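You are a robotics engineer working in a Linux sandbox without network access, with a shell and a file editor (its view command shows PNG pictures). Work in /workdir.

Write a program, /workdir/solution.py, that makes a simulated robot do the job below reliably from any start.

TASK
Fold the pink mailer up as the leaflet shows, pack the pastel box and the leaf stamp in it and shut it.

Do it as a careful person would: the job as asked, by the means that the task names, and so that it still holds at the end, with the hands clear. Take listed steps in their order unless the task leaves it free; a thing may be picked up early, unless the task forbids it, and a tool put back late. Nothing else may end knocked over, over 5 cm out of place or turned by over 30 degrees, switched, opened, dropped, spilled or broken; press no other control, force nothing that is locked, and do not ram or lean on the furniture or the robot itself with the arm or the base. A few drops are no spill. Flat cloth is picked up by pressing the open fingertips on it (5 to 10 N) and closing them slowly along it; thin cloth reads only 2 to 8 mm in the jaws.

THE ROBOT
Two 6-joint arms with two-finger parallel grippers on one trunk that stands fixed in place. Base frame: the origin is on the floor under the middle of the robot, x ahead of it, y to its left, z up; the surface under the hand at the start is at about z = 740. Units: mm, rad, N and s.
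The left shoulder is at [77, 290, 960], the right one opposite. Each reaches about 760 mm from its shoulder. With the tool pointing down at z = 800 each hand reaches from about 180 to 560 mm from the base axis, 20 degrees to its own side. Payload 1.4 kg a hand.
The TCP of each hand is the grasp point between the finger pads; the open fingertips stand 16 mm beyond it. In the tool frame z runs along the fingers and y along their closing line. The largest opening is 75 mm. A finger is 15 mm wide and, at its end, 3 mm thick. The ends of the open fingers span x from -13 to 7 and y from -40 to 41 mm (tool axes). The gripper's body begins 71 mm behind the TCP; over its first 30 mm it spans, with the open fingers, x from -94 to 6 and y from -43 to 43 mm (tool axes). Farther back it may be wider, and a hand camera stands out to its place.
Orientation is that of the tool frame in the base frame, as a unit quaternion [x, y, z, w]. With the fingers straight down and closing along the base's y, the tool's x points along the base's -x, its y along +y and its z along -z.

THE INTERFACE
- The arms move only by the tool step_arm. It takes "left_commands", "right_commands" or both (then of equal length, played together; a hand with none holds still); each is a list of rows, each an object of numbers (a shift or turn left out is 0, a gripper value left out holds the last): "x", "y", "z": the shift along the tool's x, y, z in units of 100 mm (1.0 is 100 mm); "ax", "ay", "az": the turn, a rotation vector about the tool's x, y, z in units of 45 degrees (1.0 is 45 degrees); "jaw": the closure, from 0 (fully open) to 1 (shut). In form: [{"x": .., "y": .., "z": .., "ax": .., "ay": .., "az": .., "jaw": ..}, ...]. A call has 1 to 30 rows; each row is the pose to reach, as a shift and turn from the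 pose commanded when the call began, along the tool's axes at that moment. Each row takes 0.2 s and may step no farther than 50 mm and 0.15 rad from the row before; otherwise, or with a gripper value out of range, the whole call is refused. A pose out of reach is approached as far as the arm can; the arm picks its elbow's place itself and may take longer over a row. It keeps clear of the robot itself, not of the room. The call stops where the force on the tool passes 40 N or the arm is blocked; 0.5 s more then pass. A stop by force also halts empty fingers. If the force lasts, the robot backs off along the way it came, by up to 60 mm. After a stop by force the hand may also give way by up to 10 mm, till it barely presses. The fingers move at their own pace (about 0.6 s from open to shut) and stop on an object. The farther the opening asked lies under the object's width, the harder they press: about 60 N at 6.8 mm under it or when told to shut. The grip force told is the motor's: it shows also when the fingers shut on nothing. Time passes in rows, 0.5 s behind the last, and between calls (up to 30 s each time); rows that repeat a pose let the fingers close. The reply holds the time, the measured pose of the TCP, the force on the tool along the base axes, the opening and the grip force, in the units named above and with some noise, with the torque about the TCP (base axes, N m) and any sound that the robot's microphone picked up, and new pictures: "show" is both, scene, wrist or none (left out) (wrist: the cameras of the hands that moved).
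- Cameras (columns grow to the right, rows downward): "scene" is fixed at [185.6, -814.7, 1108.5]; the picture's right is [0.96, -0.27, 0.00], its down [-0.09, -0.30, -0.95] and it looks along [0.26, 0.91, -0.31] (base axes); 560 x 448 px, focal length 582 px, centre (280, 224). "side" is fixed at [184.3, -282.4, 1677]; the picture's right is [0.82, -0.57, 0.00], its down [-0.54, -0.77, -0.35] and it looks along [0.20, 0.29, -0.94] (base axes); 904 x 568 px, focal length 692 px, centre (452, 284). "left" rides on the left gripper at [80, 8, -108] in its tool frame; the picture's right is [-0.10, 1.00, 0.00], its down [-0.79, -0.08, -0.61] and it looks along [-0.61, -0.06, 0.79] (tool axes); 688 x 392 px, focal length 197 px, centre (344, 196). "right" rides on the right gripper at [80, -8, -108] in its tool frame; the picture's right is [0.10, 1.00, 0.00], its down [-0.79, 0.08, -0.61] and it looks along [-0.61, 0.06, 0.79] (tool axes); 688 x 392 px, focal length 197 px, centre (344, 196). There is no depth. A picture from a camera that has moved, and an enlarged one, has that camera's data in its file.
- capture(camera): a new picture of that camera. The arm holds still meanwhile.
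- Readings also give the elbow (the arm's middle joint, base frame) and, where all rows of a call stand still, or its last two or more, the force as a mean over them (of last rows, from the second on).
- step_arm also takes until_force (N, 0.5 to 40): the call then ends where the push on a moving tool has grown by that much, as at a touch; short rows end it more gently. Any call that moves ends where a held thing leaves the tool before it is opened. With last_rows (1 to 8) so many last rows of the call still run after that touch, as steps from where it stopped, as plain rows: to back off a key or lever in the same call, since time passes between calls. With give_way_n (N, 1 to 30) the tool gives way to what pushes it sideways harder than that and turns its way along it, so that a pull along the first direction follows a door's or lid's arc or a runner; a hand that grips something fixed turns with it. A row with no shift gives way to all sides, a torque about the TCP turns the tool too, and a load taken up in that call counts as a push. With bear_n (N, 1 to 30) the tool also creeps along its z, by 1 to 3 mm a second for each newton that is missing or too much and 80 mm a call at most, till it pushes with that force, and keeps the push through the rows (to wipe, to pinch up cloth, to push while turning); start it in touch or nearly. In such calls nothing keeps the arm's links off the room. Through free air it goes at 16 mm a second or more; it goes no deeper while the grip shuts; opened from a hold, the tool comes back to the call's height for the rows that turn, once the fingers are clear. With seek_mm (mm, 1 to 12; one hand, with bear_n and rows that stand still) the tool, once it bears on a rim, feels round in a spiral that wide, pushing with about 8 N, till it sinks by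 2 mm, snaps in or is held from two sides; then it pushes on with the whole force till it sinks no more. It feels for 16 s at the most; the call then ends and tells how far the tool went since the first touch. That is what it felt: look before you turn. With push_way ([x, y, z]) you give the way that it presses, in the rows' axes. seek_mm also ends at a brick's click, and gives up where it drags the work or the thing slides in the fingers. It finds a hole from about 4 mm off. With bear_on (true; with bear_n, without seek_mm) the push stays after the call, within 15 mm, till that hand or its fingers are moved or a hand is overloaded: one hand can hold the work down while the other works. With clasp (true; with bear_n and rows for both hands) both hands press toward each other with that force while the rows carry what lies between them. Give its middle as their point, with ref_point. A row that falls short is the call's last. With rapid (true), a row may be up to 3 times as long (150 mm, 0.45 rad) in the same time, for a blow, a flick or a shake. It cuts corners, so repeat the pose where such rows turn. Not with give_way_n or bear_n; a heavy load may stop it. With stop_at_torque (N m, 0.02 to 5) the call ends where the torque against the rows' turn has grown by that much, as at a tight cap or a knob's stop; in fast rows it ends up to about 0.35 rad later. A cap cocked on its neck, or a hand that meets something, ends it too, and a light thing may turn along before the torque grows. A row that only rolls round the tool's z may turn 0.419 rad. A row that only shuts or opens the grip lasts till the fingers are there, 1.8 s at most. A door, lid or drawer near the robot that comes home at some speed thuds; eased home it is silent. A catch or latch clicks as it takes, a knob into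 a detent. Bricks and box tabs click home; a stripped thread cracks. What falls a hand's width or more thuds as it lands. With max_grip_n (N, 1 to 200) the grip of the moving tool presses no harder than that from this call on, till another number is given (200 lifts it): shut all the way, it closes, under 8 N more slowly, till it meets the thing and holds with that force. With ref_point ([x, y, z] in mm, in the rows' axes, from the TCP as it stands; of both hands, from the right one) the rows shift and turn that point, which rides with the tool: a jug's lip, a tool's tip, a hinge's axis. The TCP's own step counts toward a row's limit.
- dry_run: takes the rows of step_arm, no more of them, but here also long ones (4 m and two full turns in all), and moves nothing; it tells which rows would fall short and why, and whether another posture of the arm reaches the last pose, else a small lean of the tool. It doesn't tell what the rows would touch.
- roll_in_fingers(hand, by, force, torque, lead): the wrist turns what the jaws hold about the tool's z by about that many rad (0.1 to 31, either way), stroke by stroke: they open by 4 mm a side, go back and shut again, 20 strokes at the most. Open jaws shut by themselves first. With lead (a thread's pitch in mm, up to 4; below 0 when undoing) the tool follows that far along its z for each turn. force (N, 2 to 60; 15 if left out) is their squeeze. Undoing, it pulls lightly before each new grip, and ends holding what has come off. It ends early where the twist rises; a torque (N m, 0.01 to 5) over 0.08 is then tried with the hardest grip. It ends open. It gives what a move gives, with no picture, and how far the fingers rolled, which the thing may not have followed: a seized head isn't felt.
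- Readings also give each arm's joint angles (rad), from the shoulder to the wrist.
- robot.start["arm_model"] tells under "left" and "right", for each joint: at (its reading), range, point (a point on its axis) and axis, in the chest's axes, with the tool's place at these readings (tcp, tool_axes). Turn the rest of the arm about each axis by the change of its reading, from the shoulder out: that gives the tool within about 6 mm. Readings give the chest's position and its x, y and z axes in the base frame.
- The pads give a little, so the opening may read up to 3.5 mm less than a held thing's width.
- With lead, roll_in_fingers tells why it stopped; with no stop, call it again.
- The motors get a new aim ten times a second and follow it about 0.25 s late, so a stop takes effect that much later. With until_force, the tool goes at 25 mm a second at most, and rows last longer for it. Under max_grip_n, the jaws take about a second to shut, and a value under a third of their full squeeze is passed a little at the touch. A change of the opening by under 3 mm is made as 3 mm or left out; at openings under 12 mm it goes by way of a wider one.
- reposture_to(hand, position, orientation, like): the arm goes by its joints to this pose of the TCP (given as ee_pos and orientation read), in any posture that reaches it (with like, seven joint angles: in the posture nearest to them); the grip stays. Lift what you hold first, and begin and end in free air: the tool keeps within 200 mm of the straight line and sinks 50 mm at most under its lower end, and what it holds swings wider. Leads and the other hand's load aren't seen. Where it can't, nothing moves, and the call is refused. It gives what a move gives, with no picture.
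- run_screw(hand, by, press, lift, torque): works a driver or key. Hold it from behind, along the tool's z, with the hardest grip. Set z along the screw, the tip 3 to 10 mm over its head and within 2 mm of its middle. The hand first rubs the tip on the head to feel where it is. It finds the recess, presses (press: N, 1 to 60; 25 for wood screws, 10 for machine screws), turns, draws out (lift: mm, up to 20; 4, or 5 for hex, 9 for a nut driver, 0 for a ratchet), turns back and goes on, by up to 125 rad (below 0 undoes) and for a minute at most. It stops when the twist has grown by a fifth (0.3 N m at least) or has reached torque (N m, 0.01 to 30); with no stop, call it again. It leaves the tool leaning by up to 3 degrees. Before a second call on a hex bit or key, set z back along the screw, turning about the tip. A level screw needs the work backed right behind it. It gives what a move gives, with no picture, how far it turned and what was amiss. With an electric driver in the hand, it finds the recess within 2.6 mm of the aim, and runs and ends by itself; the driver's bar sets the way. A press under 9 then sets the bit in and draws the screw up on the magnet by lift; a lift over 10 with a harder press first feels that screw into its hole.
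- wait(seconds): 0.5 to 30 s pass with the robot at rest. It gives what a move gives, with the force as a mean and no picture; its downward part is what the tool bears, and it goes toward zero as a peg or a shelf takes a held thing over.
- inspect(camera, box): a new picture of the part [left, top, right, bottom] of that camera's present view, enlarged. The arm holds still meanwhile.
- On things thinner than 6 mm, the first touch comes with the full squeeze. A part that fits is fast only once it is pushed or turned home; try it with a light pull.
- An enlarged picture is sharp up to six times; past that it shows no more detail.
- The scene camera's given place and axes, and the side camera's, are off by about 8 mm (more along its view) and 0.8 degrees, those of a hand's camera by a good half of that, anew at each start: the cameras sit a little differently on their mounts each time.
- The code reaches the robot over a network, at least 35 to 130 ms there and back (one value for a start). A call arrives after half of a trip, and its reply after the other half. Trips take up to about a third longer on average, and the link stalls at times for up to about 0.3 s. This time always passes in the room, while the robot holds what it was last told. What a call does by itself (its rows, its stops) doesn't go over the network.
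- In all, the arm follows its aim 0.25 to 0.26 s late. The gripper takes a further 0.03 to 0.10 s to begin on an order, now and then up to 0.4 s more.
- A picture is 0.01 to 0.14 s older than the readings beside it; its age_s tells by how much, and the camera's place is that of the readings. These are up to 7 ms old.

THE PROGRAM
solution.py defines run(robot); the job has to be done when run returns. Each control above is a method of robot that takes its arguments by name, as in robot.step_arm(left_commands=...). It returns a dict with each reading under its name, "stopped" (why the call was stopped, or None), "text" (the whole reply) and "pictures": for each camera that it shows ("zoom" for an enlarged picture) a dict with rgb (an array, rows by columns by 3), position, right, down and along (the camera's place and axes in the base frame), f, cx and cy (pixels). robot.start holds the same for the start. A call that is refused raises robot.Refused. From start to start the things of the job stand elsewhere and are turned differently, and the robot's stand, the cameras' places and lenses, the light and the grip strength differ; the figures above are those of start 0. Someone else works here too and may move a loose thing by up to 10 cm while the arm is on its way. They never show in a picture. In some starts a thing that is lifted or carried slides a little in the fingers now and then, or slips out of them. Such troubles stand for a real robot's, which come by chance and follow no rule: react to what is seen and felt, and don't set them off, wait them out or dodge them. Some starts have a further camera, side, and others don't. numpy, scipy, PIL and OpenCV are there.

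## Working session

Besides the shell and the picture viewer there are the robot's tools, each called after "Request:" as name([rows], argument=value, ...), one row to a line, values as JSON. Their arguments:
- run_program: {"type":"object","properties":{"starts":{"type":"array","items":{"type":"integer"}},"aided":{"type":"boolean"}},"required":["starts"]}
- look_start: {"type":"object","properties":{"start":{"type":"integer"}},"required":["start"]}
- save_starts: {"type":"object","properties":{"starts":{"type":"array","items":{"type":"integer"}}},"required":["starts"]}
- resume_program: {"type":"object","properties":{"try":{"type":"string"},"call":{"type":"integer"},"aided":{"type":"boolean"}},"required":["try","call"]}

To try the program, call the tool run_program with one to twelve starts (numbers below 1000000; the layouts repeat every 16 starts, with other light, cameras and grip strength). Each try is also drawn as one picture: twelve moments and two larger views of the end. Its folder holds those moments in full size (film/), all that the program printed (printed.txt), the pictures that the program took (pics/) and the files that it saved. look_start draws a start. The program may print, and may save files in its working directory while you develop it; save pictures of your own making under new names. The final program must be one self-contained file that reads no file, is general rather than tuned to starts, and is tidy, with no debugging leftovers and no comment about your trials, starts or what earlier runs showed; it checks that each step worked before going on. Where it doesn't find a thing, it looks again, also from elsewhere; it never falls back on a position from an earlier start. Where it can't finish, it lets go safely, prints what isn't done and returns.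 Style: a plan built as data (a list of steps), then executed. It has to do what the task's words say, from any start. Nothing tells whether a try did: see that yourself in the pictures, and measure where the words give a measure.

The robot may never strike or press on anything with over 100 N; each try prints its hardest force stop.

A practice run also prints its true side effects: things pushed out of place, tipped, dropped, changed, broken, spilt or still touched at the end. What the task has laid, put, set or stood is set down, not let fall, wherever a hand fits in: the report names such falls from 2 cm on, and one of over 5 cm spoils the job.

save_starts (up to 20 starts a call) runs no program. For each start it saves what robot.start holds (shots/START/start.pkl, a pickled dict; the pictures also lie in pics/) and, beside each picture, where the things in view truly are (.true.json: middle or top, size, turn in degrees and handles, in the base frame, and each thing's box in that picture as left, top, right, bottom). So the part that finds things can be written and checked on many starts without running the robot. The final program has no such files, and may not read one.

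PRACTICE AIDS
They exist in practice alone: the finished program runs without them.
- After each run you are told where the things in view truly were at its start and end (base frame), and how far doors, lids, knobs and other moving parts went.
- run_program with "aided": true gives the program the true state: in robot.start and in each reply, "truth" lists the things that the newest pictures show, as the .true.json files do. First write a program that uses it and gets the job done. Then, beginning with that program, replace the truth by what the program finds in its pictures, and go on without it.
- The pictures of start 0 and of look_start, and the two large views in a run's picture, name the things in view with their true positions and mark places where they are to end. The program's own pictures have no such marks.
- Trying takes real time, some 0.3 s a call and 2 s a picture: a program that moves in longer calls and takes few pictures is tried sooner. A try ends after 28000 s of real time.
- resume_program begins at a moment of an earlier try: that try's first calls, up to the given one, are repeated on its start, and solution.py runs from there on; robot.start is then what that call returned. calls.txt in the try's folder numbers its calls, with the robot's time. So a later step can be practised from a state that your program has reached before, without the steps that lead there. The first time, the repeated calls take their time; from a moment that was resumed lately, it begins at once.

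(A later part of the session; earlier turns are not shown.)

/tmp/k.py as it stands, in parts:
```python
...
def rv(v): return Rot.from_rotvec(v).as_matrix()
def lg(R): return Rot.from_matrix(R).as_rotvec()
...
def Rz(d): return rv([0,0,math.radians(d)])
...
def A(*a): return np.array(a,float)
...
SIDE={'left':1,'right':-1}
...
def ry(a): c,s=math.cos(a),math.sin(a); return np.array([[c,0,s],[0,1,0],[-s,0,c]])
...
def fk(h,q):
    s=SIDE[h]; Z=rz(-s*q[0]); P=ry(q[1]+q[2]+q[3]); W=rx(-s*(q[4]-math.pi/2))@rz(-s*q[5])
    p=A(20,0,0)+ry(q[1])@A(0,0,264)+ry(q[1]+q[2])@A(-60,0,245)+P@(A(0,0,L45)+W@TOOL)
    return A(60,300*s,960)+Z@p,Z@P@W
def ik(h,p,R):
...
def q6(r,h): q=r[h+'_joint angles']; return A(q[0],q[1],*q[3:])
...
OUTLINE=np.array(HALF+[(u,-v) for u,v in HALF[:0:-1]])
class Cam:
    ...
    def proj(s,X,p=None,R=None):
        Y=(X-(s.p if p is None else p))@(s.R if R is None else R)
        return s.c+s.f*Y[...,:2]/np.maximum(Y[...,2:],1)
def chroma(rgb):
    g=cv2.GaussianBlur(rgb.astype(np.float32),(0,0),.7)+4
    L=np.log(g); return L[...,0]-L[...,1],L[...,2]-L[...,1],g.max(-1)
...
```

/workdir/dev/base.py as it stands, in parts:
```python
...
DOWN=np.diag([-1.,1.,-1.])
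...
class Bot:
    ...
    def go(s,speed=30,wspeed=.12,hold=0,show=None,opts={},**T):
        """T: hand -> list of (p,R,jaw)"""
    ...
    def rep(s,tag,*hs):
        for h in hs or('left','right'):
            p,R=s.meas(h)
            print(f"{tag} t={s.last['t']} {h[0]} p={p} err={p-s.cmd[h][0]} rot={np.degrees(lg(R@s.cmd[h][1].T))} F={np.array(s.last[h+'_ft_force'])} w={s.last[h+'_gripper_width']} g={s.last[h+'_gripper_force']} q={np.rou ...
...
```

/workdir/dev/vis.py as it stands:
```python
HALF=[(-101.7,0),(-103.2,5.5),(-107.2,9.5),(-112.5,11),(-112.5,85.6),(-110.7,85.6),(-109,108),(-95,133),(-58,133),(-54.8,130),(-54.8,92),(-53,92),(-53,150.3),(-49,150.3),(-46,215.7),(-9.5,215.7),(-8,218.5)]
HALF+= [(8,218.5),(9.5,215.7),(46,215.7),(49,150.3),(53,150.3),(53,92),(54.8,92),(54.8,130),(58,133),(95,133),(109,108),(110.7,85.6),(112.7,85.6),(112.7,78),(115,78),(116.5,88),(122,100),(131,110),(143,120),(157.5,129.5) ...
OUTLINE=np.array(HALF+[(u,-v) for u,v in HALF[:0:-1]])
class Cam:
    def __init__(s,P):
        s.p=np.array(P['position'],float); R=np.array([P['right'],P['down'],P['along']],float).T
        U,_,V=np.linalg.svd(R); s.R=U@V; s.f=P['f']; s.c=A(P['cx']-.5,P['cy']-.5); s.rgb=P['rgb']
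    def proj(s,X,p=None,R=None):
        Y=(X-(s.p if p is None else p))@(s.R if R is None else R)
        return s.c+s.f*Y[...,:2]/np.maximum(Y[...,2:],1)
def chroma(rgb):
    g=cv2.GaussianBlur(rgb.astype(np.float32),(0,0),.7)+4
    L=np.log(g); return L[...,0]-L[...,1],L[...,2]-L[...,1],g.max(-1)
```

View /workdir/v/a.png

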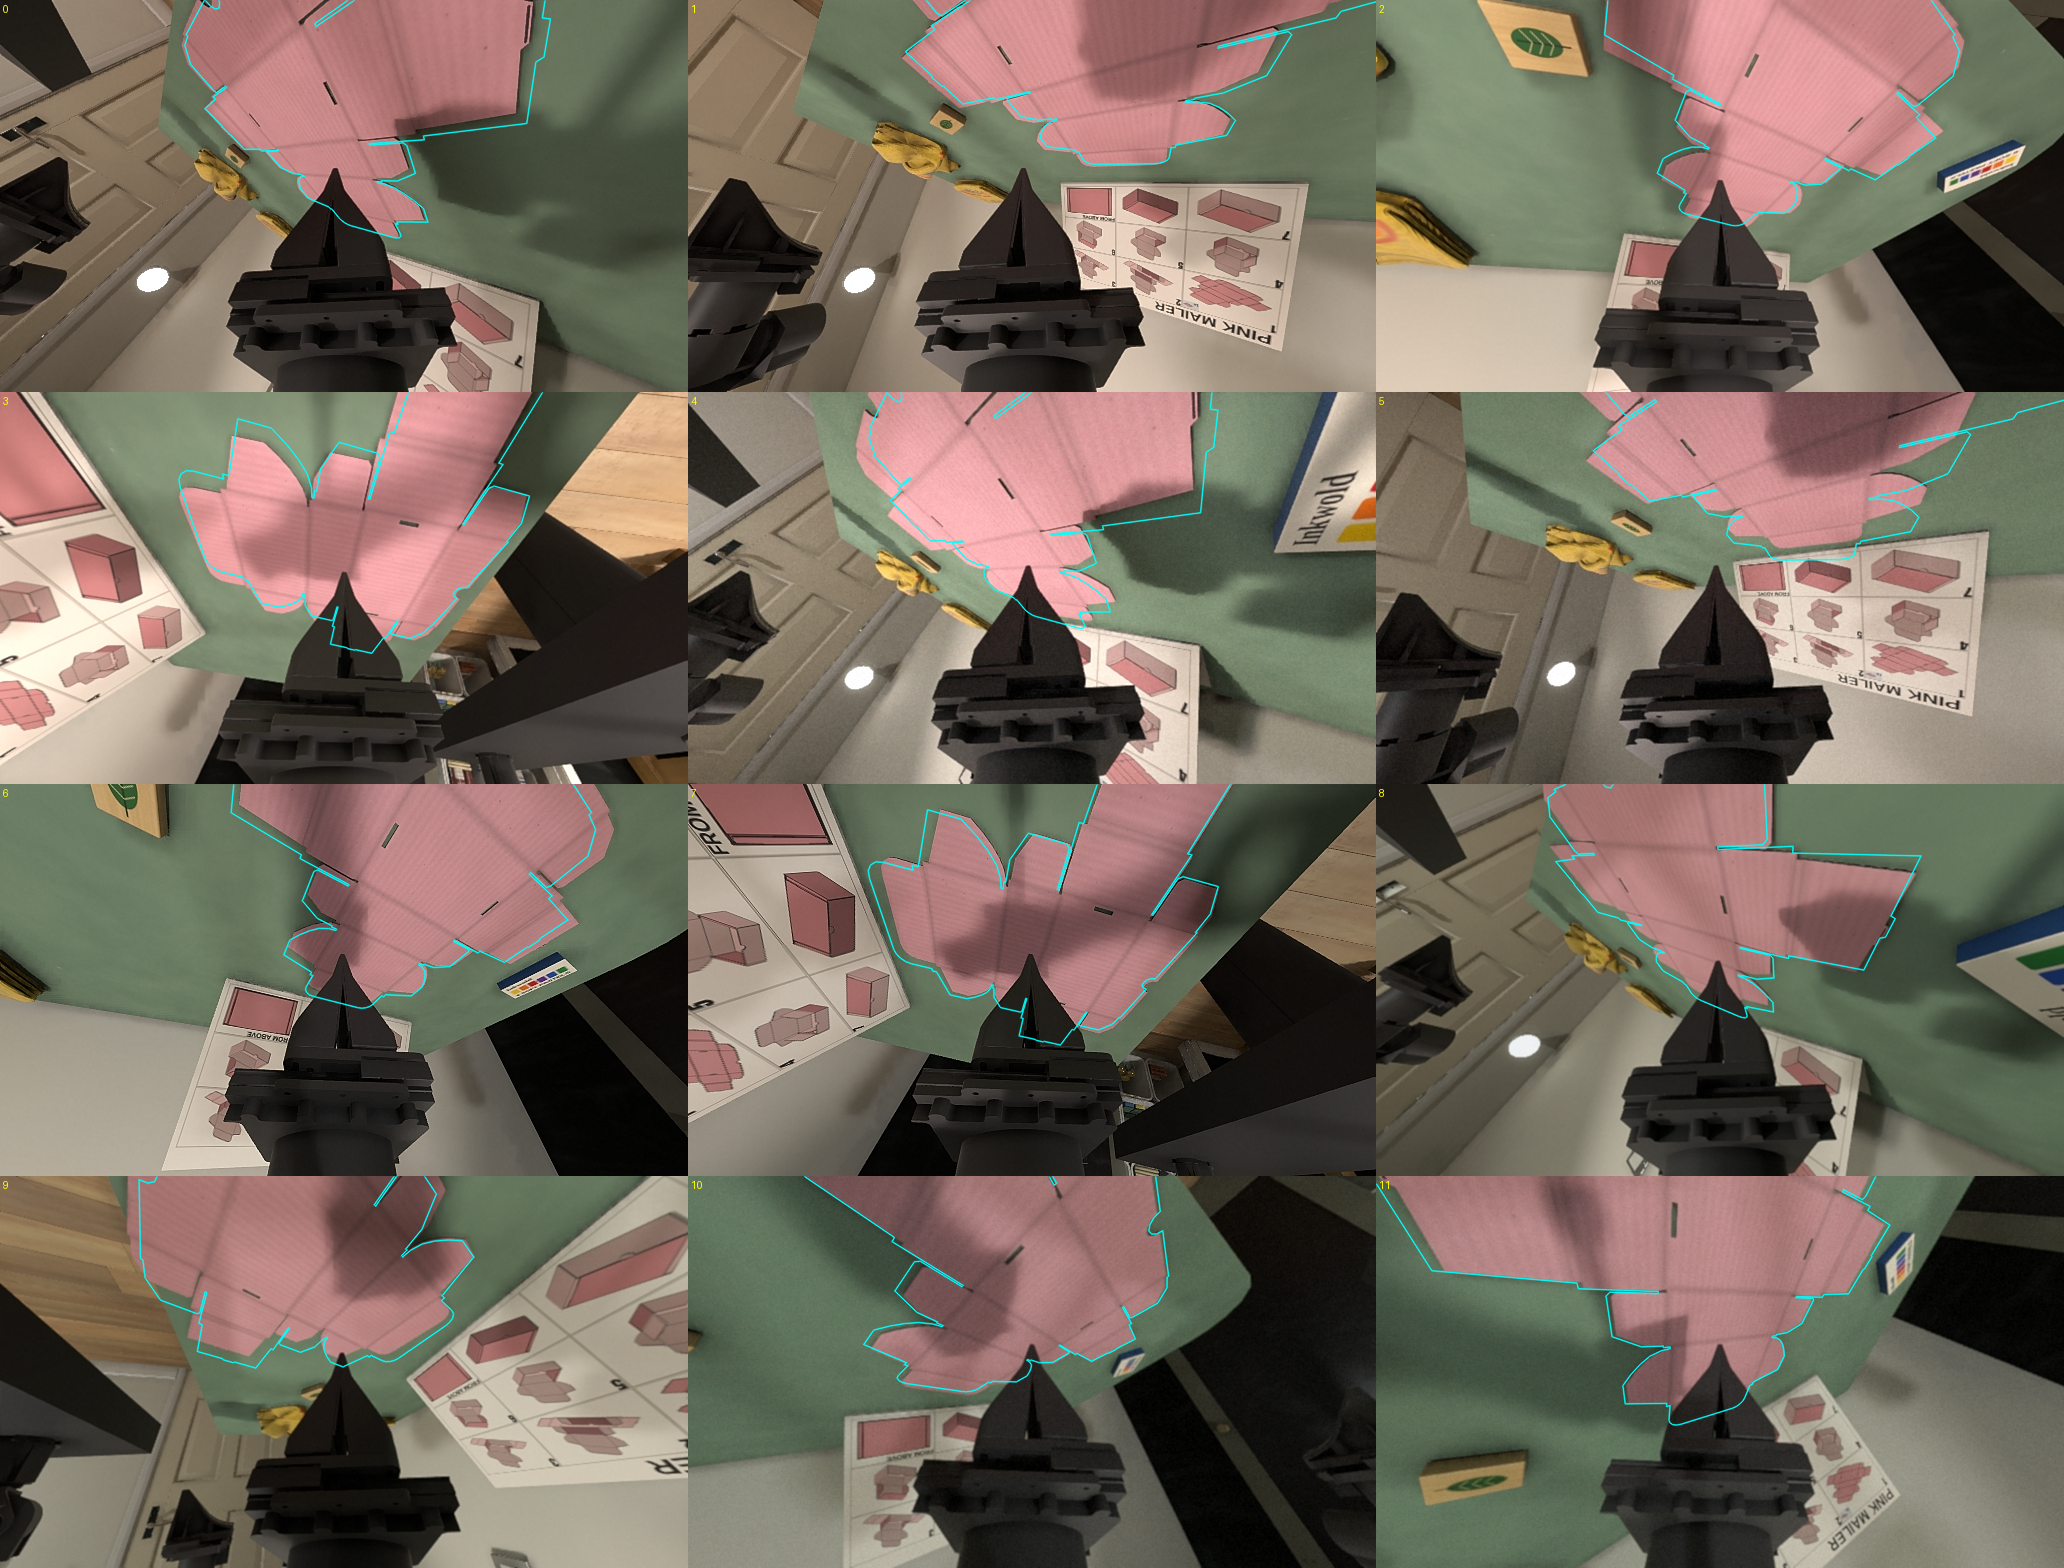

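```bash
cd /workdir; cat >> dev/vis.py <<'E'
def samples(poly,step=4,skip=1.5):
    P=[];T=[]
    for a,b in zip(poly,np.roll(poly,-1,0)):
        L=np.linalg.norm(b-a)
        if L<2*skip+1: continue
        n=max(1,int(L/step))
        for t in (np.arange(n)+.5)/n: P.append(a+(b-a)*(skip+t*(L-2*skip))/L); T.append((b-a)/L)
    return np.array(P),np.array(T)
def pinkness(rgb):
    a,b,v=chroma(rgb)
    g=cv2.GaussianBlur(rgb.astype(np.float32),(0,0),.6)
    return a,b,v,g
def bil(im,xy):
    return cv2.remap(im,xy[...,0].astype('f4'),xy[...,1].astype('f4'),cv2.INTER_LINEAR,borderMode=cv2.BORDER_CONSTANT,borderValue=0)
def edge_search(cam,F,x,n,rad):
    a,b,v,g=F
    t=np.arange(-rad-3,rad+3.01,.5); xy=x[:,None]+n[:,None]*t[None,:,None]
    aa,bb,vv=bil(a,xy),bil(b,xy),bil(v,xy); G=bil(g,xy); d=G[...,0]-G[...,1]*1.05
    pink=(aa>.2)&(bb>-.17)&(vv>40); green=(aa<.0)&(bb<-.05)&(vv>20)
    ok=pink[:,:-12]&green[:,12:]
    grad=d[:,5:-7]-d[:,7:-5]
    sc=np.where(ok,grad*(1-.5*np.abs(t[6:-6])/(rad+1)),0); k=sc.argmax(1); i=np.arange(len(x)); good=sc[i,k]>0
    km,kp=np.maximum(k-1,0),np.minimum(k+1,sc.shape[1]-1)
    den=grad[i,km]-2*grad[i,k]+grad[i,kp]
    sub=np.clip(np.where(den<-1e-6,.5*(grad[i,km]-grad[i,kp])/np.minimum(den,-1e-6),0),-1,1)
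    return t[6:-6][k]+.5*sub,good
OP,OT=samples(OUTLINE); ON=np.c_[-OT[:,1],OT[:,0]]
def fit_cam(cam,Rm,pm,rads=(25,15,8,5,3,3)):
    F=pinkness(cam.rgb); p,R=cam.p.copy(),cam.R.copy()
    N3=np.c_[ON,0*ON[:,0]]@Rm.T; T3=np.c_[OT,0*ON[:,0]]@Rm.T; X0=np.c_[OP,0*ON[:,0]]@Rm.T+pm
    for rad in rads:
        X=X0.copy(); X[:,2]=np.where(((p-X0)*N3).sum(1)>0,740.3,742.7)
        x=cam.proj(X,p,R); t=cam.proj(X+T3,p,R)-x; n=np.c_[t[:,1],-t[:,0]]; n/=np.linalg.norm(n,axis=1)[:,None]+1e-9
        n*=np.sign(((cam.proj(X+N3,p,R)-x)*n).sum(1))[:,None]
        off,g=edge_search(cam,F,x,n,rad); g&=((X-p)@R[:,2]>20)
        Xg,ng,tg=X[g],n[g],x[g]+n[g]*off[g,None]
        for it in range(4):
            f=lambda d:((cam.proj(Xg,p+d[:3],rv(d[3:]*.01)@R)-tg)*ng).sum(1)
            r=f(np.zeros(6)); J=np.array([(f(np.eye(6)[k]*.01)-r)/.01 for k in range(6)]).T
            w=1/(1+(r/max(.5,rad/4))**2)
            H=J.T@(J*w[:,None]); d=-np.linalg.solve(H+np.eye(6)*.01,J.T@(w*r)); p=p+d[:3]; R=rv(d[3:]*.01)@R
    return p,R,dict(n=g.sum(),rms=np.median(np.abs(r)),X=Xg,nrm=ng,tg=tg,idx=np.nonzero(g)[0],r=r,sd=np.sqrt(np.diag(np.linalg.inv(H)))*.5)
E
cat > /tmp/a.py <<'E'
import pickle
out={}
for s in(3,8,9):
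    st,D,r,r2,r3=pickle.load(open(f'runs/004_start{s}/cal.pkl','rb'))
    T={t['name']:t for t in st['truth']}; m=T['pink mailer']
    d=A(*T.get('pink mailer left inner wall',T['pink mailer left outer wall'])['centre'])-A(*T['pink mailer right inner wall']['centre']); th=math.degrees(math.atan2(d[1],d[0]))-90
    for h,cmd,r in D:
        c=Cam(r['pictures'][h]); p,R,i=fit_cam(c,Rz(th),A(*m['centre']))
        out.setdefault((s,h),[]).append((q6(r,h),c.p,c.R,p,R,i,cmd,r[h+'_ft_force'],c.f,c.c))
        if s==3: print(s,h[0],i['n'],round(i['rms'],2),p-c.p,np.degrees(lg(R@c.R.T)),i['sd'])
pickle.dump(out,open('/tmp/fits.pkl','wb'))
E
cat dev/base.py dev/kin.py dev/vis.py /tmp/a.py > /tmp/k.py; python3 /tmp/k.py
```

```text
3 l 249 0.13 [ 9.2  6.9 -1.8] [-0.2  0.5 -0.6] [0.2 0.1 0.3 0.1 0.1 0.1]
3 l 292 0.12 [10.1  7.3 -1.7] [-0.4  0.9 -0.4] [0.2 0.2 0.2 0.1 0.1 0. ]
3 l 210 0.13 [ 7.4 -2.5 -2.9] [ 0.5  0.9 -0.2] [0.4 0.4 0.2 0.1 0.1 0.1]
3 l 216 0.09 [ 6.5 -2.3  0.9] [ 0.8  0.4 -0.7] [0.7 0.4 0.3 0.2 0.2 0.2]
3 l 254 0.12 [ 9.4 -1.1 -1.4] [ 0.4  1.1 -0.2] [0.2 0.3 0.2 0.1 0.1 0. ]
3 l 256 0.13 [ 7.9 -0.1  0.1] [ 0.5  0.6 -0.6] [0.4 0.3 0.2 0.1 0.1 0.1]
3 l 301 0.12 [ 7.7 -0.3 -0.9] [ 0.1  0.4 -0.6] [0.2 0.1 0.2 0.1 0.1 0. ]
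3 l 242 0.12 [8.4 8.4 1.2] [ 0.8  0.9 -0.9] [0.3 0.5 0.3 0.1 0.1 0.1]
3 l 229 0.11 [ 5.3  9.2 -0.3] [ 0.6  1.1 -1.3] [0.2 0.9 0.3 0.2 0.1 0.2]
3 l 288 0.11 [ 8.8  4.5 -2.3] [-0.1  0.4 -0.8] [0.2 0.3 0.3 0.1 0.1 0.1]
3 l 215 0.1 [ 6.4 10.9  2.1] [-0.3  1.4 -0.6] [0.2 0.5 0.4 0.2 0.1 0.1]
3 l 275 0.14 [ 8.6  8.1 -0.1] [ 0.4  0.9 -0.6] [0.1 0.2 0.2 0.1 0.1 0. ]
3 l 217 0.09 [5.4 9.  1. ] [-0.3  1.3 -0.9] [0.3 0.5 0.3 0.1 0.1 0.1]
3 l 221 0.13 [9.4 6.2 1.3] [ 0.5  1.3 -0.4] [0.3 0.4 0.2 0.1 0.1 0.1]
3 r 264 0.12 [-4.7  0.3 -4.5] [ 0.6  0.3 -2.4] [0.3 0.4 0.3 0.1 0.1 0.1]
3 r 241 0.14 [-6.1 -2.3 -5.6] [ 0.2  0.4 -2.6] [0.2 0.3 0.2 0.1 0.1 0.1]
3 r 322 0.13 [-6.8 -3.3 -6.4] [ 0.3  1.  -1.9] [0.2 0.1 0.1 0.1 0.1 0. ]
3 r 205 0.12 [-3.3  3.7 -3.2] [ 0.4  0.3 -2.1] [0.2 0.3 0.1 0.1 0.1 0.1]
3 r 230 0.12 [-2.4  3.3 -1.9] [ 1.   0.9 -1.7] [0.2 0.2 0.2 0.1 0.1 0. ]
3 r 239 0.15 [-6.6 -3.9 -3.6] [-0.4  1.2 -2. ] [0.2 0.2 0.2 0.1 0.1 0.1]
3 r 223 0.11 [-7.  -5.3 -6.2] [-0.2  1.  -2.2] [0.7 0.3 0.4 0.1 0.1 0.2]
3 r 278 0.15 [-6.7 -6.4 -5.7] [ 0.2  0.1 -2.4] [0.2 0.2 0.1 0.1 0.1 0. ]
3 r 301 0.13 [-4.8  1.3 -5.8] [ 1.1  0.4 -1.9] [0.2 0.2 0.2 0.1 0.1 0. ]
3 r 243 0.1 [-2.6  1.1 -3.7] [ 1.5  0.6 -1.7] [0.2 0.3 0.1 0.1 0.1 0.1]
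3 r 214 0.17 [-4.8  3.2 -1.2] [-0.1  1.1 -1.7] [0.2 0.3 0.3 0.1 0.1 0. ]
3 r 213 0.11 [-5.6 -0.3 -5.7] [ 0.6  1.1 -2.1] [0.4 0.4 0.2 0.1 0.1 0.1]
3 r 262 0.12 [-5.7  0.5 -4.6] [ 0.4  0.5 -2.1] [0.2 0.2 0.1 0.1 0.1 0. ]
3 r 269 0.17 [-4.6 -2.7 -7.3] [ 0.8  0.6 -2.1] [0.2 0.3 0.2 0.1 0.1 0.1]
```

```bash
cd /workdir; cat > /tmp/a.py <<'E'
import pickle
from scipy.optimize import least_squares
np.set_printoptions(precision=2)
out=pickle.load(open('/tmp/fits.pkl','rb'))
MOUNT={}
for h in SIDE:
    L=[(fk(h,d[0]),d[1],d[2]) for k,v in out.items() if k[1]==h for d in v]
    MOUNT[h]=(np.mean([R.T@(p-t) for (t,R),p,_ in L],0),Rot.from_matrix([R.T@Rc for (t,R),p,Rc in L]).mean().as_matrix()); print(h,MOUNT[h][0],np.round(lg(MOUNT[h][1]),5).tolist())
def grav(h,q):
    # torque of lumped masses
    def U(q):
        p,R=fk(h,q); z3=264*math.cos(q[1]); z4=z3+(ry(q[1]+q[2])@A(-60,0,245))[2]
        return 9.81e-3*(1.2*z3+1.0*z4+0.9*(p+R@A(-44,0,-110))[2])
    return np.array([-(U(q+1e-4*e)-U(q))/1e-4 for e in np.eye(6)])
for mode in range(4):
  print('mode',mode)
  for (s,h),V in out.items():
    def res(x,show=False):
        rs=[]
        for q,p0,R0,p,R,i,cmd,F,f,c in V:
            qc=ik(h,*cmd); dq=x[6:12]*.01745
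            if mode in(1,3): dq=dq+x[12:18]*.01745*grav(h,q)
            if mode>=2: dq=dq+x[18:24]*.01745*np.tanh((qc-q)/.004)
            t,Rt=fk(h,q+dq); t0,Rt0=fk(h,q); pn=t0+Rt0@MOUNT[h][0]
            pc=t+Rt@(MOUNT[h][0]+x[:3])+(p0-pn); Rc=Rt@rv(x[3:6]*.01745)@Rt0.T@R0
            tip=Rc.T@(t-pc)
            rs.append(np.r_[p+R@tip-t,np.degrees(lg(R@Rc.T))*3])
        if show: return np.array(rs)
        return np.r_[np.ravel(rs),x[:3]/4,x[3:6]/.5,x[6:12]/2,x[12:18]/.5,x[18:]/.5]
    x=least_squares(res,np.zeros(24)).x; r=res(x,True)
    print(s,h[0],'rms',r.std(0),'mount',x[:6],'off',x[6:12],*(['flex',x[13:17]] if mode in(1,3) else []),*(['play',x[18:]] if mode>=2 else []))
E
cat dev/base.py dev/kin.py dev/vis.py /tmp/a.py > /tmp/k.py; python3 /tmp/k.py
```

```text
left [  79.81    7.83 -108.3 ] [-0.49557, -0.54752, 1.6019]
right [  79.72   -7.8  -108.29] [-0.53341, -0.48375, 1.41611]
mode 0
3 l rms [1.22 0.93 0.66 0.49 0.34 0.52] mount [-5.56  4.31 -1.56 -0.2   0.53 -0.09] off [-0.59  0.3   0.2   0.01 -1.   -1.08]
3 r rms [0.52 0.92 0.47 0.47 0.38 0.54] mount [ 2.52  0.86  3.09 -0.32  0.37  0.08] off [-0.47 -0.54  1.19 -0.93 -0.01  1.83]
8 l rms [0.9  1.05 0.65 0.95 0.76 0.57] mount [ 2.16  2.83  0.34 -0.31 -0.63  0.19] off [ 1.2  -0.41  0.59 -1.41  1.64 -4.54]
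8 r rms [1.06 1.33 0.77 0.62 0.58 0.64] mount [ 1.76  1.33 -4.93 -0.39 -0.42 -0.04] off [ 1.71 -0.94  1.73 -2.41  3.63  0.18]
9 l rms [1.73 2.26 1.52 0.57 0.25 0.66] mount [ 3.66 -1.99 -3.34 -0.07 -0.48 -0.15] off [-0.1  -2.21  4.22 -5.22 -0.61  3.5 ]
9 r rms [0.82 1.66 0.75 0.55 0.35 0.49] mount [-1.76  0.58 -3.18 -0.19 -0.08 -0.01] off [-1.09  0.15  0.32  0.53 -1.44  0.2 ]
mode 1
3 l rms [1.08 1.02 0.67 0.36 0.27 0.51] mount [-5.6   4.26 -0.93 -0.14  0.55 -0.09] off [-0.6   0.3  -0.46 -0.05 -0.96 -1.08] flex [-0.01  0.15  0.28  0.31]
3 r rms [0.44 0.92 0.46 0.45 0.3  0.54] mount [ 2.49  0.8   3.55 -0.3   0.38  0.08] off [-0.48 -0.8   0.78 -0.94 -0.04  1.82] flex [0.02 0.09 0.24 0.14]
8 l rms [0.83 1.08 0.67 0.92 0.67 0.56] mount [ 2.05  3.04  1.03 -0.25 -0.6   0.18] off [ 1.22 -0.92 -0.03 -1.46  1.69 -4.51] flex [0.03 0.16 0.1  0.33]
8 r rms [0.78 1.29 0.57 0.62 0.63 0.6 ] mount [ 1.36  1.39 -3.83 -0.33 -0.34 -0.04] off [ 1.65 -1.9   1.01 -2.41  3.47  0.13] flex [ 0.07  0.21 -0.01  0.57]
9 l rms [1.31 2.05 1.03 0.8  0.68 0.65] mount [ 3.61 -0.64 -2.38 -0.14 -0.43 -0.2 ] off [ 0.05 -3.86  2.87 -5.02 -0.61  3.63] flex [ 0.15  0.34 -0.65  0.57]
9 r rms [0.83 1.6  0.62 0.59 0.34 0.49] mount [-1.56  0.48 -3.23 -0.21 -0.12 -0.  ] off [-1.07  0.59  0.22  0.53 -1.43  0.2 ] flex [-0.04 -0.01  0.33  0.1 ]
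mode 2
3 l rms [0.7  0.54 0.33 0.39 0.28 0.24] mount [-5.64  4.08 -2.64 -0.25  0.42 -0.08] off [-0.58  0.56  0.09 -0.01 -1.01 -1.1 ] play [-0.27 -0.1  -0.03 -0.02 -0.1  -0.03]
3 r rms [0.51 0.59 0.47 0.47 0.3  0.28] mount [ 2.21  0.8   2.58 -0.32  0.36  0.08] off [-0.46 -0.51  1.27 -1.06 -0.01  1.83] play [-0.15 -0.04 -0.04 -0.05 -0.06 -0.08]
8 l rms [0.58 0.79 0.49 0.9  0.61 0.32] mount [ 1.77  2.84  0.68 -0.33 -0.69  0.19] off [ 1.24 -0.46  0.68 -1.38  1.66 -4.53] play [-0.18 -0.08 -0.05 -0.02 -0.11 -0.05]
8 r rms [0.92 1.04 0.71 0.82 0.6  0.42] mount [ 1.46  1.4  -5.38 -0.41 -0.32 -0.04] off [ 1.69 -1.01  1.94 -2.63  3.61  0.17] play [-0.11 -0.01 -0.05  0.1  -0.14 -0.08]
9 l rms [1.67 1.97 1.39 0.86 0.35 0.61] mount [ 3.4  -1.79 -2.69 -0.07 -0.49 -0.15] off [-0.08 -2.36  4.29 -5.16 -0.62  3.53] play [-0.09 -0.04 -0.15 -0.05 -0.22 -0.14]
9 r rms [0.51 1.08 0.63 0.59 0.34 0.35] mount [-1.43  0.76 -3.52 -0.27 -0.11 -0.01] off [-1.11  0.31  0.11  0.63 -1.39  0.18] play [-0.23 -0.01  0.06 -0.07 -0.03 -0.09]
mode 3
3 l rms [0.57 0.59 0.34 0.32 0.23 0.23] mount [-5.69  4.1  -2.17 -0.2   0.46 -0.08] off [-0.58  0.48 -0.54 -0.07 -0.98 -1.09] flex [-0.    0.14  0.17  0.28] play [-0.27 -0.1  -0.03 -0.01 -0.09 -0.03]
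3 r rms [0.45 0.61 0.47 0.46 0.25 0.28] mount [ 2.17  0.81  2.99 -0.31  0.37  0.08] off [-0.48 -0.77  1.01 -1.03 -0.05  1.82] flex [0.02 0.06 0.13 0.12] play [-0.15 -0.04 -0.02 -0.04 -0.06 -0.08]
8 l rms [0.53 0.77 0.4  0.88 0.56 0.32] mount [ 1.68  3.17  1.38 -0.3  -0.66  0.18] off [ 1.27 -1.19  0.08 -1.41  1.7  -4.5 ] flex [0.06 0.15 0.11 0.09] play [-0.18 -0.08 -0.01  0.   -0.13 -0.06]
8 r rms [0.72 1.05 0.6  0.79 0.58 0.4 ] mount [ 1.26  1.42 -4.25 -0.35 -0.28 -0.04] off [ 1.65 -1.84  1.18 -2.58  3.49  0.13] flex [0.06 0.19 0.11 0.36] play [-0.1  -0.02 -0.03  0.06 -0.13 -0.08]
9 l rms [1.2  1.8  0.98 1.08 0.63 0.57] mount [ 3.3  -0.54 -2.18 -0.12 -0.44 -0.21] off [ 0.08 -3.96  2.7  -5.06 -0.59  3.66] flex [ 0.15  0.39 -0.59  0.21] play [-0.1  -0.14 -0.18 -0.05 -0.22 -0.13]
9 r rms [0.47 1.06 0.57 0.61 0.34 0.35] mount [-1.44  0.7  -3.91 -0.27 -0.13 -0.01] off [-1.09  0.72  0.05  0.56 -1.38  0.19] flex [-0.04  0.01  0.09  0.17] play [-0.23  0.01  0.05 -0.03 -0.02 -0.09]
```

```bash
cd /workdir; cat > /tmp/a.py <<'E'
import pickle
import matplotlib
E
python3 /tmp/a.py 2>&1 | tail -1; cat > /tmp/a.py <<'E'
import pickle
np.set_printoptions(precision=2)
out=pickle.load(open('/tmp/fits.pkl','rb'))
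for (s,h),V in out.items():
    if s!=8: continue
    for a,b in zip(V,V[1:]):
        qc=ik(h,*b[6]); p0,R0=a[6]; p1,R1=b[6]
        qp=ik(h,p1+(p0-p1)*.1,R1@rv(.1*lg(R1.T@R0)))
        print(s,h[0],'vel',np.round(np.degrees(qc-qp),1),'err',np.degrees(qc-b[0]),'q',b[0][1:4])
E
cat dev/base.py dev/kin.py dev/vis.py /tmp/a.py > /tmp/k.py; python3 /tmp/k.py
```

```text
ModuleNotFoundError: No module named 'matplotlib'
8 l vel [ 1.1  1.6 -3.3  3.4  1.9  0.9] err [ 0.58  0.87 -0.74  0.83  0.87  0.87] q [0.86 1.15 1.08]
8 l vel [ 1.8 -1.2  1.5 -1.4  1.6 -5.8] err [ 0.41 -0.61 -0.49  0.06  0.49 -0.18] q [0.84 1.05 1.11]
8 l vel [-0.7 -0.5  1.9 -3.6 -1.4  1.1] err [-0.02 -1.31  0.8  -0.89 -0.34  0.55] q [0.71 1.37 0.55]
8 l vel [ 0.8  0.9 -0.5  2.6  2.2  1.5] err [ 0.38  1.08 -0.92  0.86  0.55  0.82] q [0.74 1.33 0.97]
8 l vel [-1.   1.5 -3.4  0.7 -2.1  0.9] err [-0.3   0.64 -0.4   0.34 -0.59  0.49] q [0.9  0.84 1.07]
8 l vel [-1.3 -1.4  2.7 -0.3 -2.2 -2.2] err [ 0.08 -1.02  0.42 -0.3  -0.56  0.02] q [0.52 1.6  0.81]
8 l vel [ 1.7  0.5 -0.6 -1.4  3.6  5.7] err [ 0.22  0.28 -0.49 -1.09  0.7   0.63] q [0.45 1.73 0.27]
8 l vel [-0.1  0.8 -0.9  0.8  0.1  2.1] err [-0.22  0.94 -1.11  1.2   0.6   0.54] q [0.57 1.59 0.35]
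8 l vel [-1.5  1.3 -2.5  4.8 -2.5 -5.6] err [-0.07  0.77 -0.23  0.31 -0.46 -0.49] q [0.61 1.46 0.8 ]
8 l vel [ 0.4  1.9 -3.1  2.   4.4  3.3] err [ 0.31  0.87 -0.89  0.83  0.66  0.55] q [0.71 1.26 0.82]
8 l vel [ 0.6 -1.   2.7 -2.5 -2.  -1.4] err [ 0.37 -1.63  1.09 -0.77 -0.76 -0.3 ] q [0.46 1.87 0.33]
8 l vel [ -0.4   6.2 -12.5   8.    0.9   2.1] err [-0.33  2.01 -3.11  2.34  0.43  0.46] q [0.96 0.75 1.17]
8 l vel [ 1.1  0.6 -0.1 -1.1  0.2 -2.3] err [ 0.06  1.43 -0.66 -0.43  0.54 -0.77] q [1.03 0.77 0.99]
8 r vel [ 1.9  1.  -0.6  0.1  0.2 -0.9] err [ 0.04  1.36 -1.39 -0.02  0.58 -0.43] q [0.7  1.41 0.94]
8 r vel [-2.3  0.2 -0.9  0.  -3.  -5.9] err [-0.26 -1.2  -0.42 -0.44 -0.55 -0.4 ] q [0.56 1.53 0.68]
8 r vel [-0.4  1.7 -0.7  1.3 -1.   9. ] err [-0.28  1.24 -0.95  0.54 -0.51  0.42] q [0.93 1.13 1.01]
8 r vel [-1.  -1.7  2.9 -2.5 -1.3 -0.4] err [-0.37 -0.88  0.58 -0.61 -0.82 -0.49] q [0.58 1.76 0.52]
8 r vel [ 0.9  4.  -8.   5.5  0.1 -7.6] err [ 0.14  1.08 -0.98  0.6  -0.25 -0.54] q [1.04 0.83 1.15]
8 r vel [ 1.1 -2.8  4.8 -3.6  0.8 -1.5] err [ 0.32 -1.06  0.78 -0.85  0.87 -0.28] q [0.42 1.97 0.39]
8 r vel [-0.1  1.9 -3.6  3.   2.3  0. ] err [-0.08  0.52 -0.26  0.38  0.45 -0.37] q [0.64 1.43 0.93]
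8 r vel [-1.  -2.3  2.6 -1.1  0.4  6.4] err [-0.5  -0.86  0.44 -0.45  0.52  0.47] q [0.31 1.84 0.7 ]
8 r vel [ 0.9  1.3  0.8 -3.5  0.7  2.2] err [ 0.38  1.26 -0.24 -0.39  1.01  0.67] q [0.42 2.06 0.09]
8 r vel [ -0.7   7.  -12.4   9.9  -2.8  -2.9] err [-0.39  0.63 -0.05  0.17 -0.79 -0.33] q [1.1  0.85 1.19]
8 r vel [ 1.3 -2.2  2.9 -3.7  2.8 -2.8] err [ 0.21 -0.96  0.2  -0.41  0.77 -0.61] q [0.69 1.29 0.67]
8 r vel [-0.8  0.3  1.7  0.1 -0.4  0.7] err [ 0.17 -0.06  0.64  0.   -0.55  0.74] q [0.65 1.62 0.7 ]
8 r vel [ 2.  -0.7  0.1 -0.5  1.9 -0. ] err [ 0.1  -0.91  0.71 -1.07  0.87  0.33] q [0.45 1.75 0.57]
```

```bash
cd /workdir; cat > /tmp/a.py <<'E'
import pickle
from scipy.optimize import least_squares
np.set_printoptions(precision=2)
out=pickle.load(open('/tmp/fits.pkl','rb'))
MOUNT={'left':(A(79.8,7.8,-108.3),rv([-0.49557, -0.54752, 1.6019])),'right':(A(79.8,-7.8,-108.3),rv([-0.53341, -0.48375, 1.41611]))}
def grav(h,q):
    def U(q):
        p,R=fk(h,q); z3=264*math.cos(q[1]); z4=z3+(ry(q[1]+q[2])@A(-60,0,245))[2]
        return 9.81e-3*(1.2*z3+1.0*z4+0.9*(p+R@A(-44,0,-110))[2])
    return np.array([-(U(q+1e-4*e)-U(q))/1e-4 for e in np.eye(6)])
PLAY=A(.2,.1,.1,.08,.1,.07)
for mode in range(4):
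  print('mode',mode)
  for (s,h),V in out.items():
    def res(x,show=False):
        rs=[]
        for q,p0,R0,p,R,i,cmd,F,f,c in V:
            qc=ik(h,*cmd); dq=x[6:12]*.01745-PLAY*.01745*np.tanh((qc-q)/.004)
            if mode>=1: dq=dq+x[12]*.01745*grav(h,q)*A(0,1,1,2,2,2)
            t,Rt=fk(h,q+dq); t0,Rt0=fk(h,q); pn=t0+Rt0@MOUNT[h][0]
            if mode>=2: t=t+x[13:16]; 
            if mode>=3: t=t+rv(x[16:19]*.01745)@(t-A(60,300*SIDE[h],919))-(t-A(60,300*SIDE[h],919)); Rt=rv(x[16:19]*.01745)@Rt
            pc=t+Rt@(MOUNT[h][0]+x[:3])+(p0-pn); Rc=Rt@rv(x[3:6]*.01745)@Rt0.T@R0
            tip=Rc.T@(t-pc)
            rs.append(np.r_[p+R@tip-t,np.degrees(lg(R@Rc.T))*3])
        if show: return np.array(rs)
        return np.r_[np.ravel(rs)*2,x[:3]/4,x[3:6]/.5,x[6:12]/5,x[12]/.3,x[13:16]/3,x[16:19]/.5]
    x=least_squares(res,np.zeros(19)).x; r=res(x,True)
    print(s,h[0],'rms',r.std(0),'mount',x[:6],'off',x[6:12],x[12:13+3*max(0,mode-1)])
E
cat dev/base.py dev/kin.py dev/vis.py /tmp/a.py > /tmp/k.py; python3 /tmp/k.py
```

```text
mode 0
3 l rms [0.86 0.55 0.38 0.35 0.22 0.25] mount [-5.76  3.95 -2.24 -0.25  0.48 -0.14] off [-0.6   0.45  0.15 -0.04 -1.02 -1.15] [0.]
3 r rms [0.6  0.57 0.61 0.48 0.34 0.24] mount [ 2.01  0.42  2.24 -0.31  0.41  0.01] off [-0.44 -0.54  1.39 -1.21 -0.03  1.94] [0.]
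8 l rms [0.64 0.8  0.53 0.88 0.64 0.32] mount [ 1.85  2.43  0.81 -0.34 -0.72 -0.03] off [ 1.25 -0.46  0.65 -1.34  1.67 -4.74] [0.]
8 r rms [1.11 1.35 0.97 0.65 0.58 0.41] mount [ 1.62  1.19 -5.75 -0.44 -0.41 -0.06] off [ 1.74 -0.87  1.8  -2.59  3.67  0.23] [0.]
9 l rms [1.72 2.27 1.57 0.65 0.25 0.48] mount [ 3.19 -1.49 -3.61 -0.06 -0.51  0.02] off [-0.05 -2.23  4.36 -5.34 -0.6   3.7 ] [0.]
9 r rms [0.54 1.23 0.89 0.55 0.31 0.33] mount [-1.57  0.71 -3.67 -0.17 -0.07 -0.02] off [-1.12  0.28  0.24  0.5  -1.48  0.17] [0.]
mode 1
3 l rms [0.85 0.56 0.4  0.34 0.22 0.25] mount [-5.77  3.99 -2.18 -0.25  0.49 -0.14] off [-0.59  0.37  0.13 -0.04 -1.02 -1.14] [0.01]
3 r rms [0.58 0.57 0.62 0.47 0.33 0.24] mount [ 1.97  0.46  2.46 -0.3   0.42  0.01] off [-0.45 -0.73  1.34 -1.2  -0.05  1.93] [0.02]
8 l rms [0.64 0.79 0.48 0.86 0.58 0.31] mount [ 1.78  2.68  1.32 -0.29 -0.69 -0.05] off [ 1.28 -1.11  0.53 -1.4   1.72 -4.72] [0.05]
8 r rms [0.83 1.37 0.74 0.64 0.56 0.37] mount [ 1.26  1.47 -4.26 -0.37 -0.31 -0.06] off [ 1.65 -2.16  1.55 -2.58  3.53  0.14] [0.1]
9 l rms [1.5  2.2  0.93 0.76 0.53 0.49] mount [ 3.38 -0.22 -1.79  0.07 -0.53 -0.02] off [ 0.12 -4.25  3.59 -5.22 -0.39  3.86] [0.19]
9 r rms [0.54 1.21 0.85 0.59 0.35 0.33] mount [-1.49  0.67 -4.1  -0.19 -0.1  -0.01] off [-1.1   0.66  0.31  0.52 -1.45  0.18] [-0.03]
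mode 2
3 l rms [0.56 0.55 0.37 0.4  0.23 0.24] mount [-6.05  3.98 -2.04 -0.31  0.51 -0.14] off [-0.3  -0.18 -0.14  0.41 -1.   -0.87] [ 0.02  1.7   1.77 -3.35]
3 r rms [0.43 0.47 0.59 0.49 0.32 0.24] mount [ 1.91  0.46  2.22 -0.23  0.46  0.01] off [-0.09 -0.74  1.09 -1.01 -0.04  2.28] [ 0.01  0.48 -2.66 -1.43]
8 l rms [0.41 0.35 0.43 0.47 0.2  0.29] mount [ 1.29  2.34 -0.55 -0.11 -0.47 -0.02] off [ 0.35 -0.86  0.17 -1.24  1.57 -5.5 ] [ 0.04 -5.35 -5.45 -2.54]
8 r rms [0.54 0.61 0.43 0.37 0.24 0.34] mount [ 0.36  1.11 -4.67 -0.5  -0.09 -0.04] off [ 1.13 -0.69  0.09 -1.88  3.48 -0.3 ] [ 0.03 -7.36  1.19 -1.9 ]
9 l rms [0.49 0.54 0.36 0.58 0.33 0.29] mount [ 3.08  1.17  0.29  0.04 -0.21 -0.08] off [-0.08 -1.67  0.49 -3.5  -0.59  3.63] [  0.08 -11.51   4.6   -2.59]
9 r rms [0.45 0.63 0.83 0.42 0.26 0.32] mount [-1.07  0.59 -4.22 -0.1  -0.23 -0.01] off [-0.64 -1.32  1.1   0.55 -1.44  0.59] [ 0.05  6.26 -0.33 -3.4 ]
mode 3
3 l rms [0.5  0.5  0.26 0.37 0.22 0.2 ] mount [-6.02  4.36 -1.72 -0.29  0.52 -0.16] off [-0.29 -0.16 -0.1   0.39 -1.26 -0.76] [ 0.02  1.76  2.15 -2.98  0.3  -0.17  0.  ]
3 r rms [0.43 0.43 0.34 0.34 0.34 0.18] mount [ 1.97  0.15  2.14 -0.25  0.45  0.02] off [-0.07 -0.04  0.9  -0.98 -0.37  2.4 ] [ 0.02  0.4  -3.14 -1.65 -0.14 -0.7  -0.  ]
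8 l rms [0.41 0.36 0.44 0.42 0.22 0.28] mount [ 1.3   2.45 -0.54 -0.11 -0.48 -0.02] off [ 0.37 -0.51  0.14 -1.25  1.51 -5.46] [ 0.03 -5.28 -5.25 -2.35 -0.07 -0.26 -0.  ]
8 r rms [0.54 0.6  0.35 0.3  0.25 0.33] mount [ 0.38  0.95 -4.73 -0.52 -0.1  -0.04] off [ 1.13 -0.24  0.   -1.88  3.3  -0.24] [ 0.04 -7.3   0.99 -1.93 -0.02 -0.45  0.01]
9 l rms [0.42 0.48 0.3  0.38 0.27 0.3 ] mount [ 3.25  1.7   0.51  0.09 -0.27 -0.09] off [-0.01 -0.85  0.26 -3.47 -0.8   3.8 ] [  0.08 -11.65   5.38  -2.2   -0.02  -0.69   0.  ]
9 r rms [0.45 0.55 0.44 0.38 0.27 0.25] mount [-1.06  0.16 -4.   -0.12 -0.23 -0.  ] off [-0.63 -1.06  1.01  0.54 -2.03  0.77] [ 0.06  6.53 -0.94 -3.39 -0.42 -0.59 -0.01]
```

```bash
cd /workdir
cat > dev/e3.py <<'E'
def run(robot):
    b=Bot(robot)
    print(robot.dry_run(right_commands=[dict(x=0.1),dict(x=-5)])['text'])
    p=[350,-150,850]
    r=robot.reposture_to(hand='right',position=p,orientation=[0,1,0,0]); b.last=r; b.cmd['right']=(A(*p),DOWN); b.rep('rep','right'); print(r['text'][-300:])
    for d in([30,0,0],[0,0,0],[-30,0,0],[0,0,0],[0,30,0],[0,0,0],[0,-30,0],[0,0,0],[0,0,30],[0,0,0],[0,0,-30],[0,0,0]):
        b.go(speed=8,right=(A(*p)+d,DOWN,1))
        if not any(d): b.rep('m','right')
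    for z in(770,760,755,750,745,740,735,730,720,740,760,780):
        b.go(speed=8,right=([350,-70,z],DOWN,1),hold=2); b.rep(f'z{z}','right')
    r=b.go(speed=4,right=([350,-70,730],DOWN,1),opts=dict(until_force=8)); print(r['text']); b.rep('uf','right')
    b.go(speed=8,right=([350,-70,800],DOWN,1),hold=2); b.rep(f'up','right')
    b.go(speed=8,right=([350,-70,760],DOWN,1),hold=2); b.rep(f'up','right')
E
cat dev/base.py dev/kin.py dev/e3.py > solution.py
```

```text
(no output)
```

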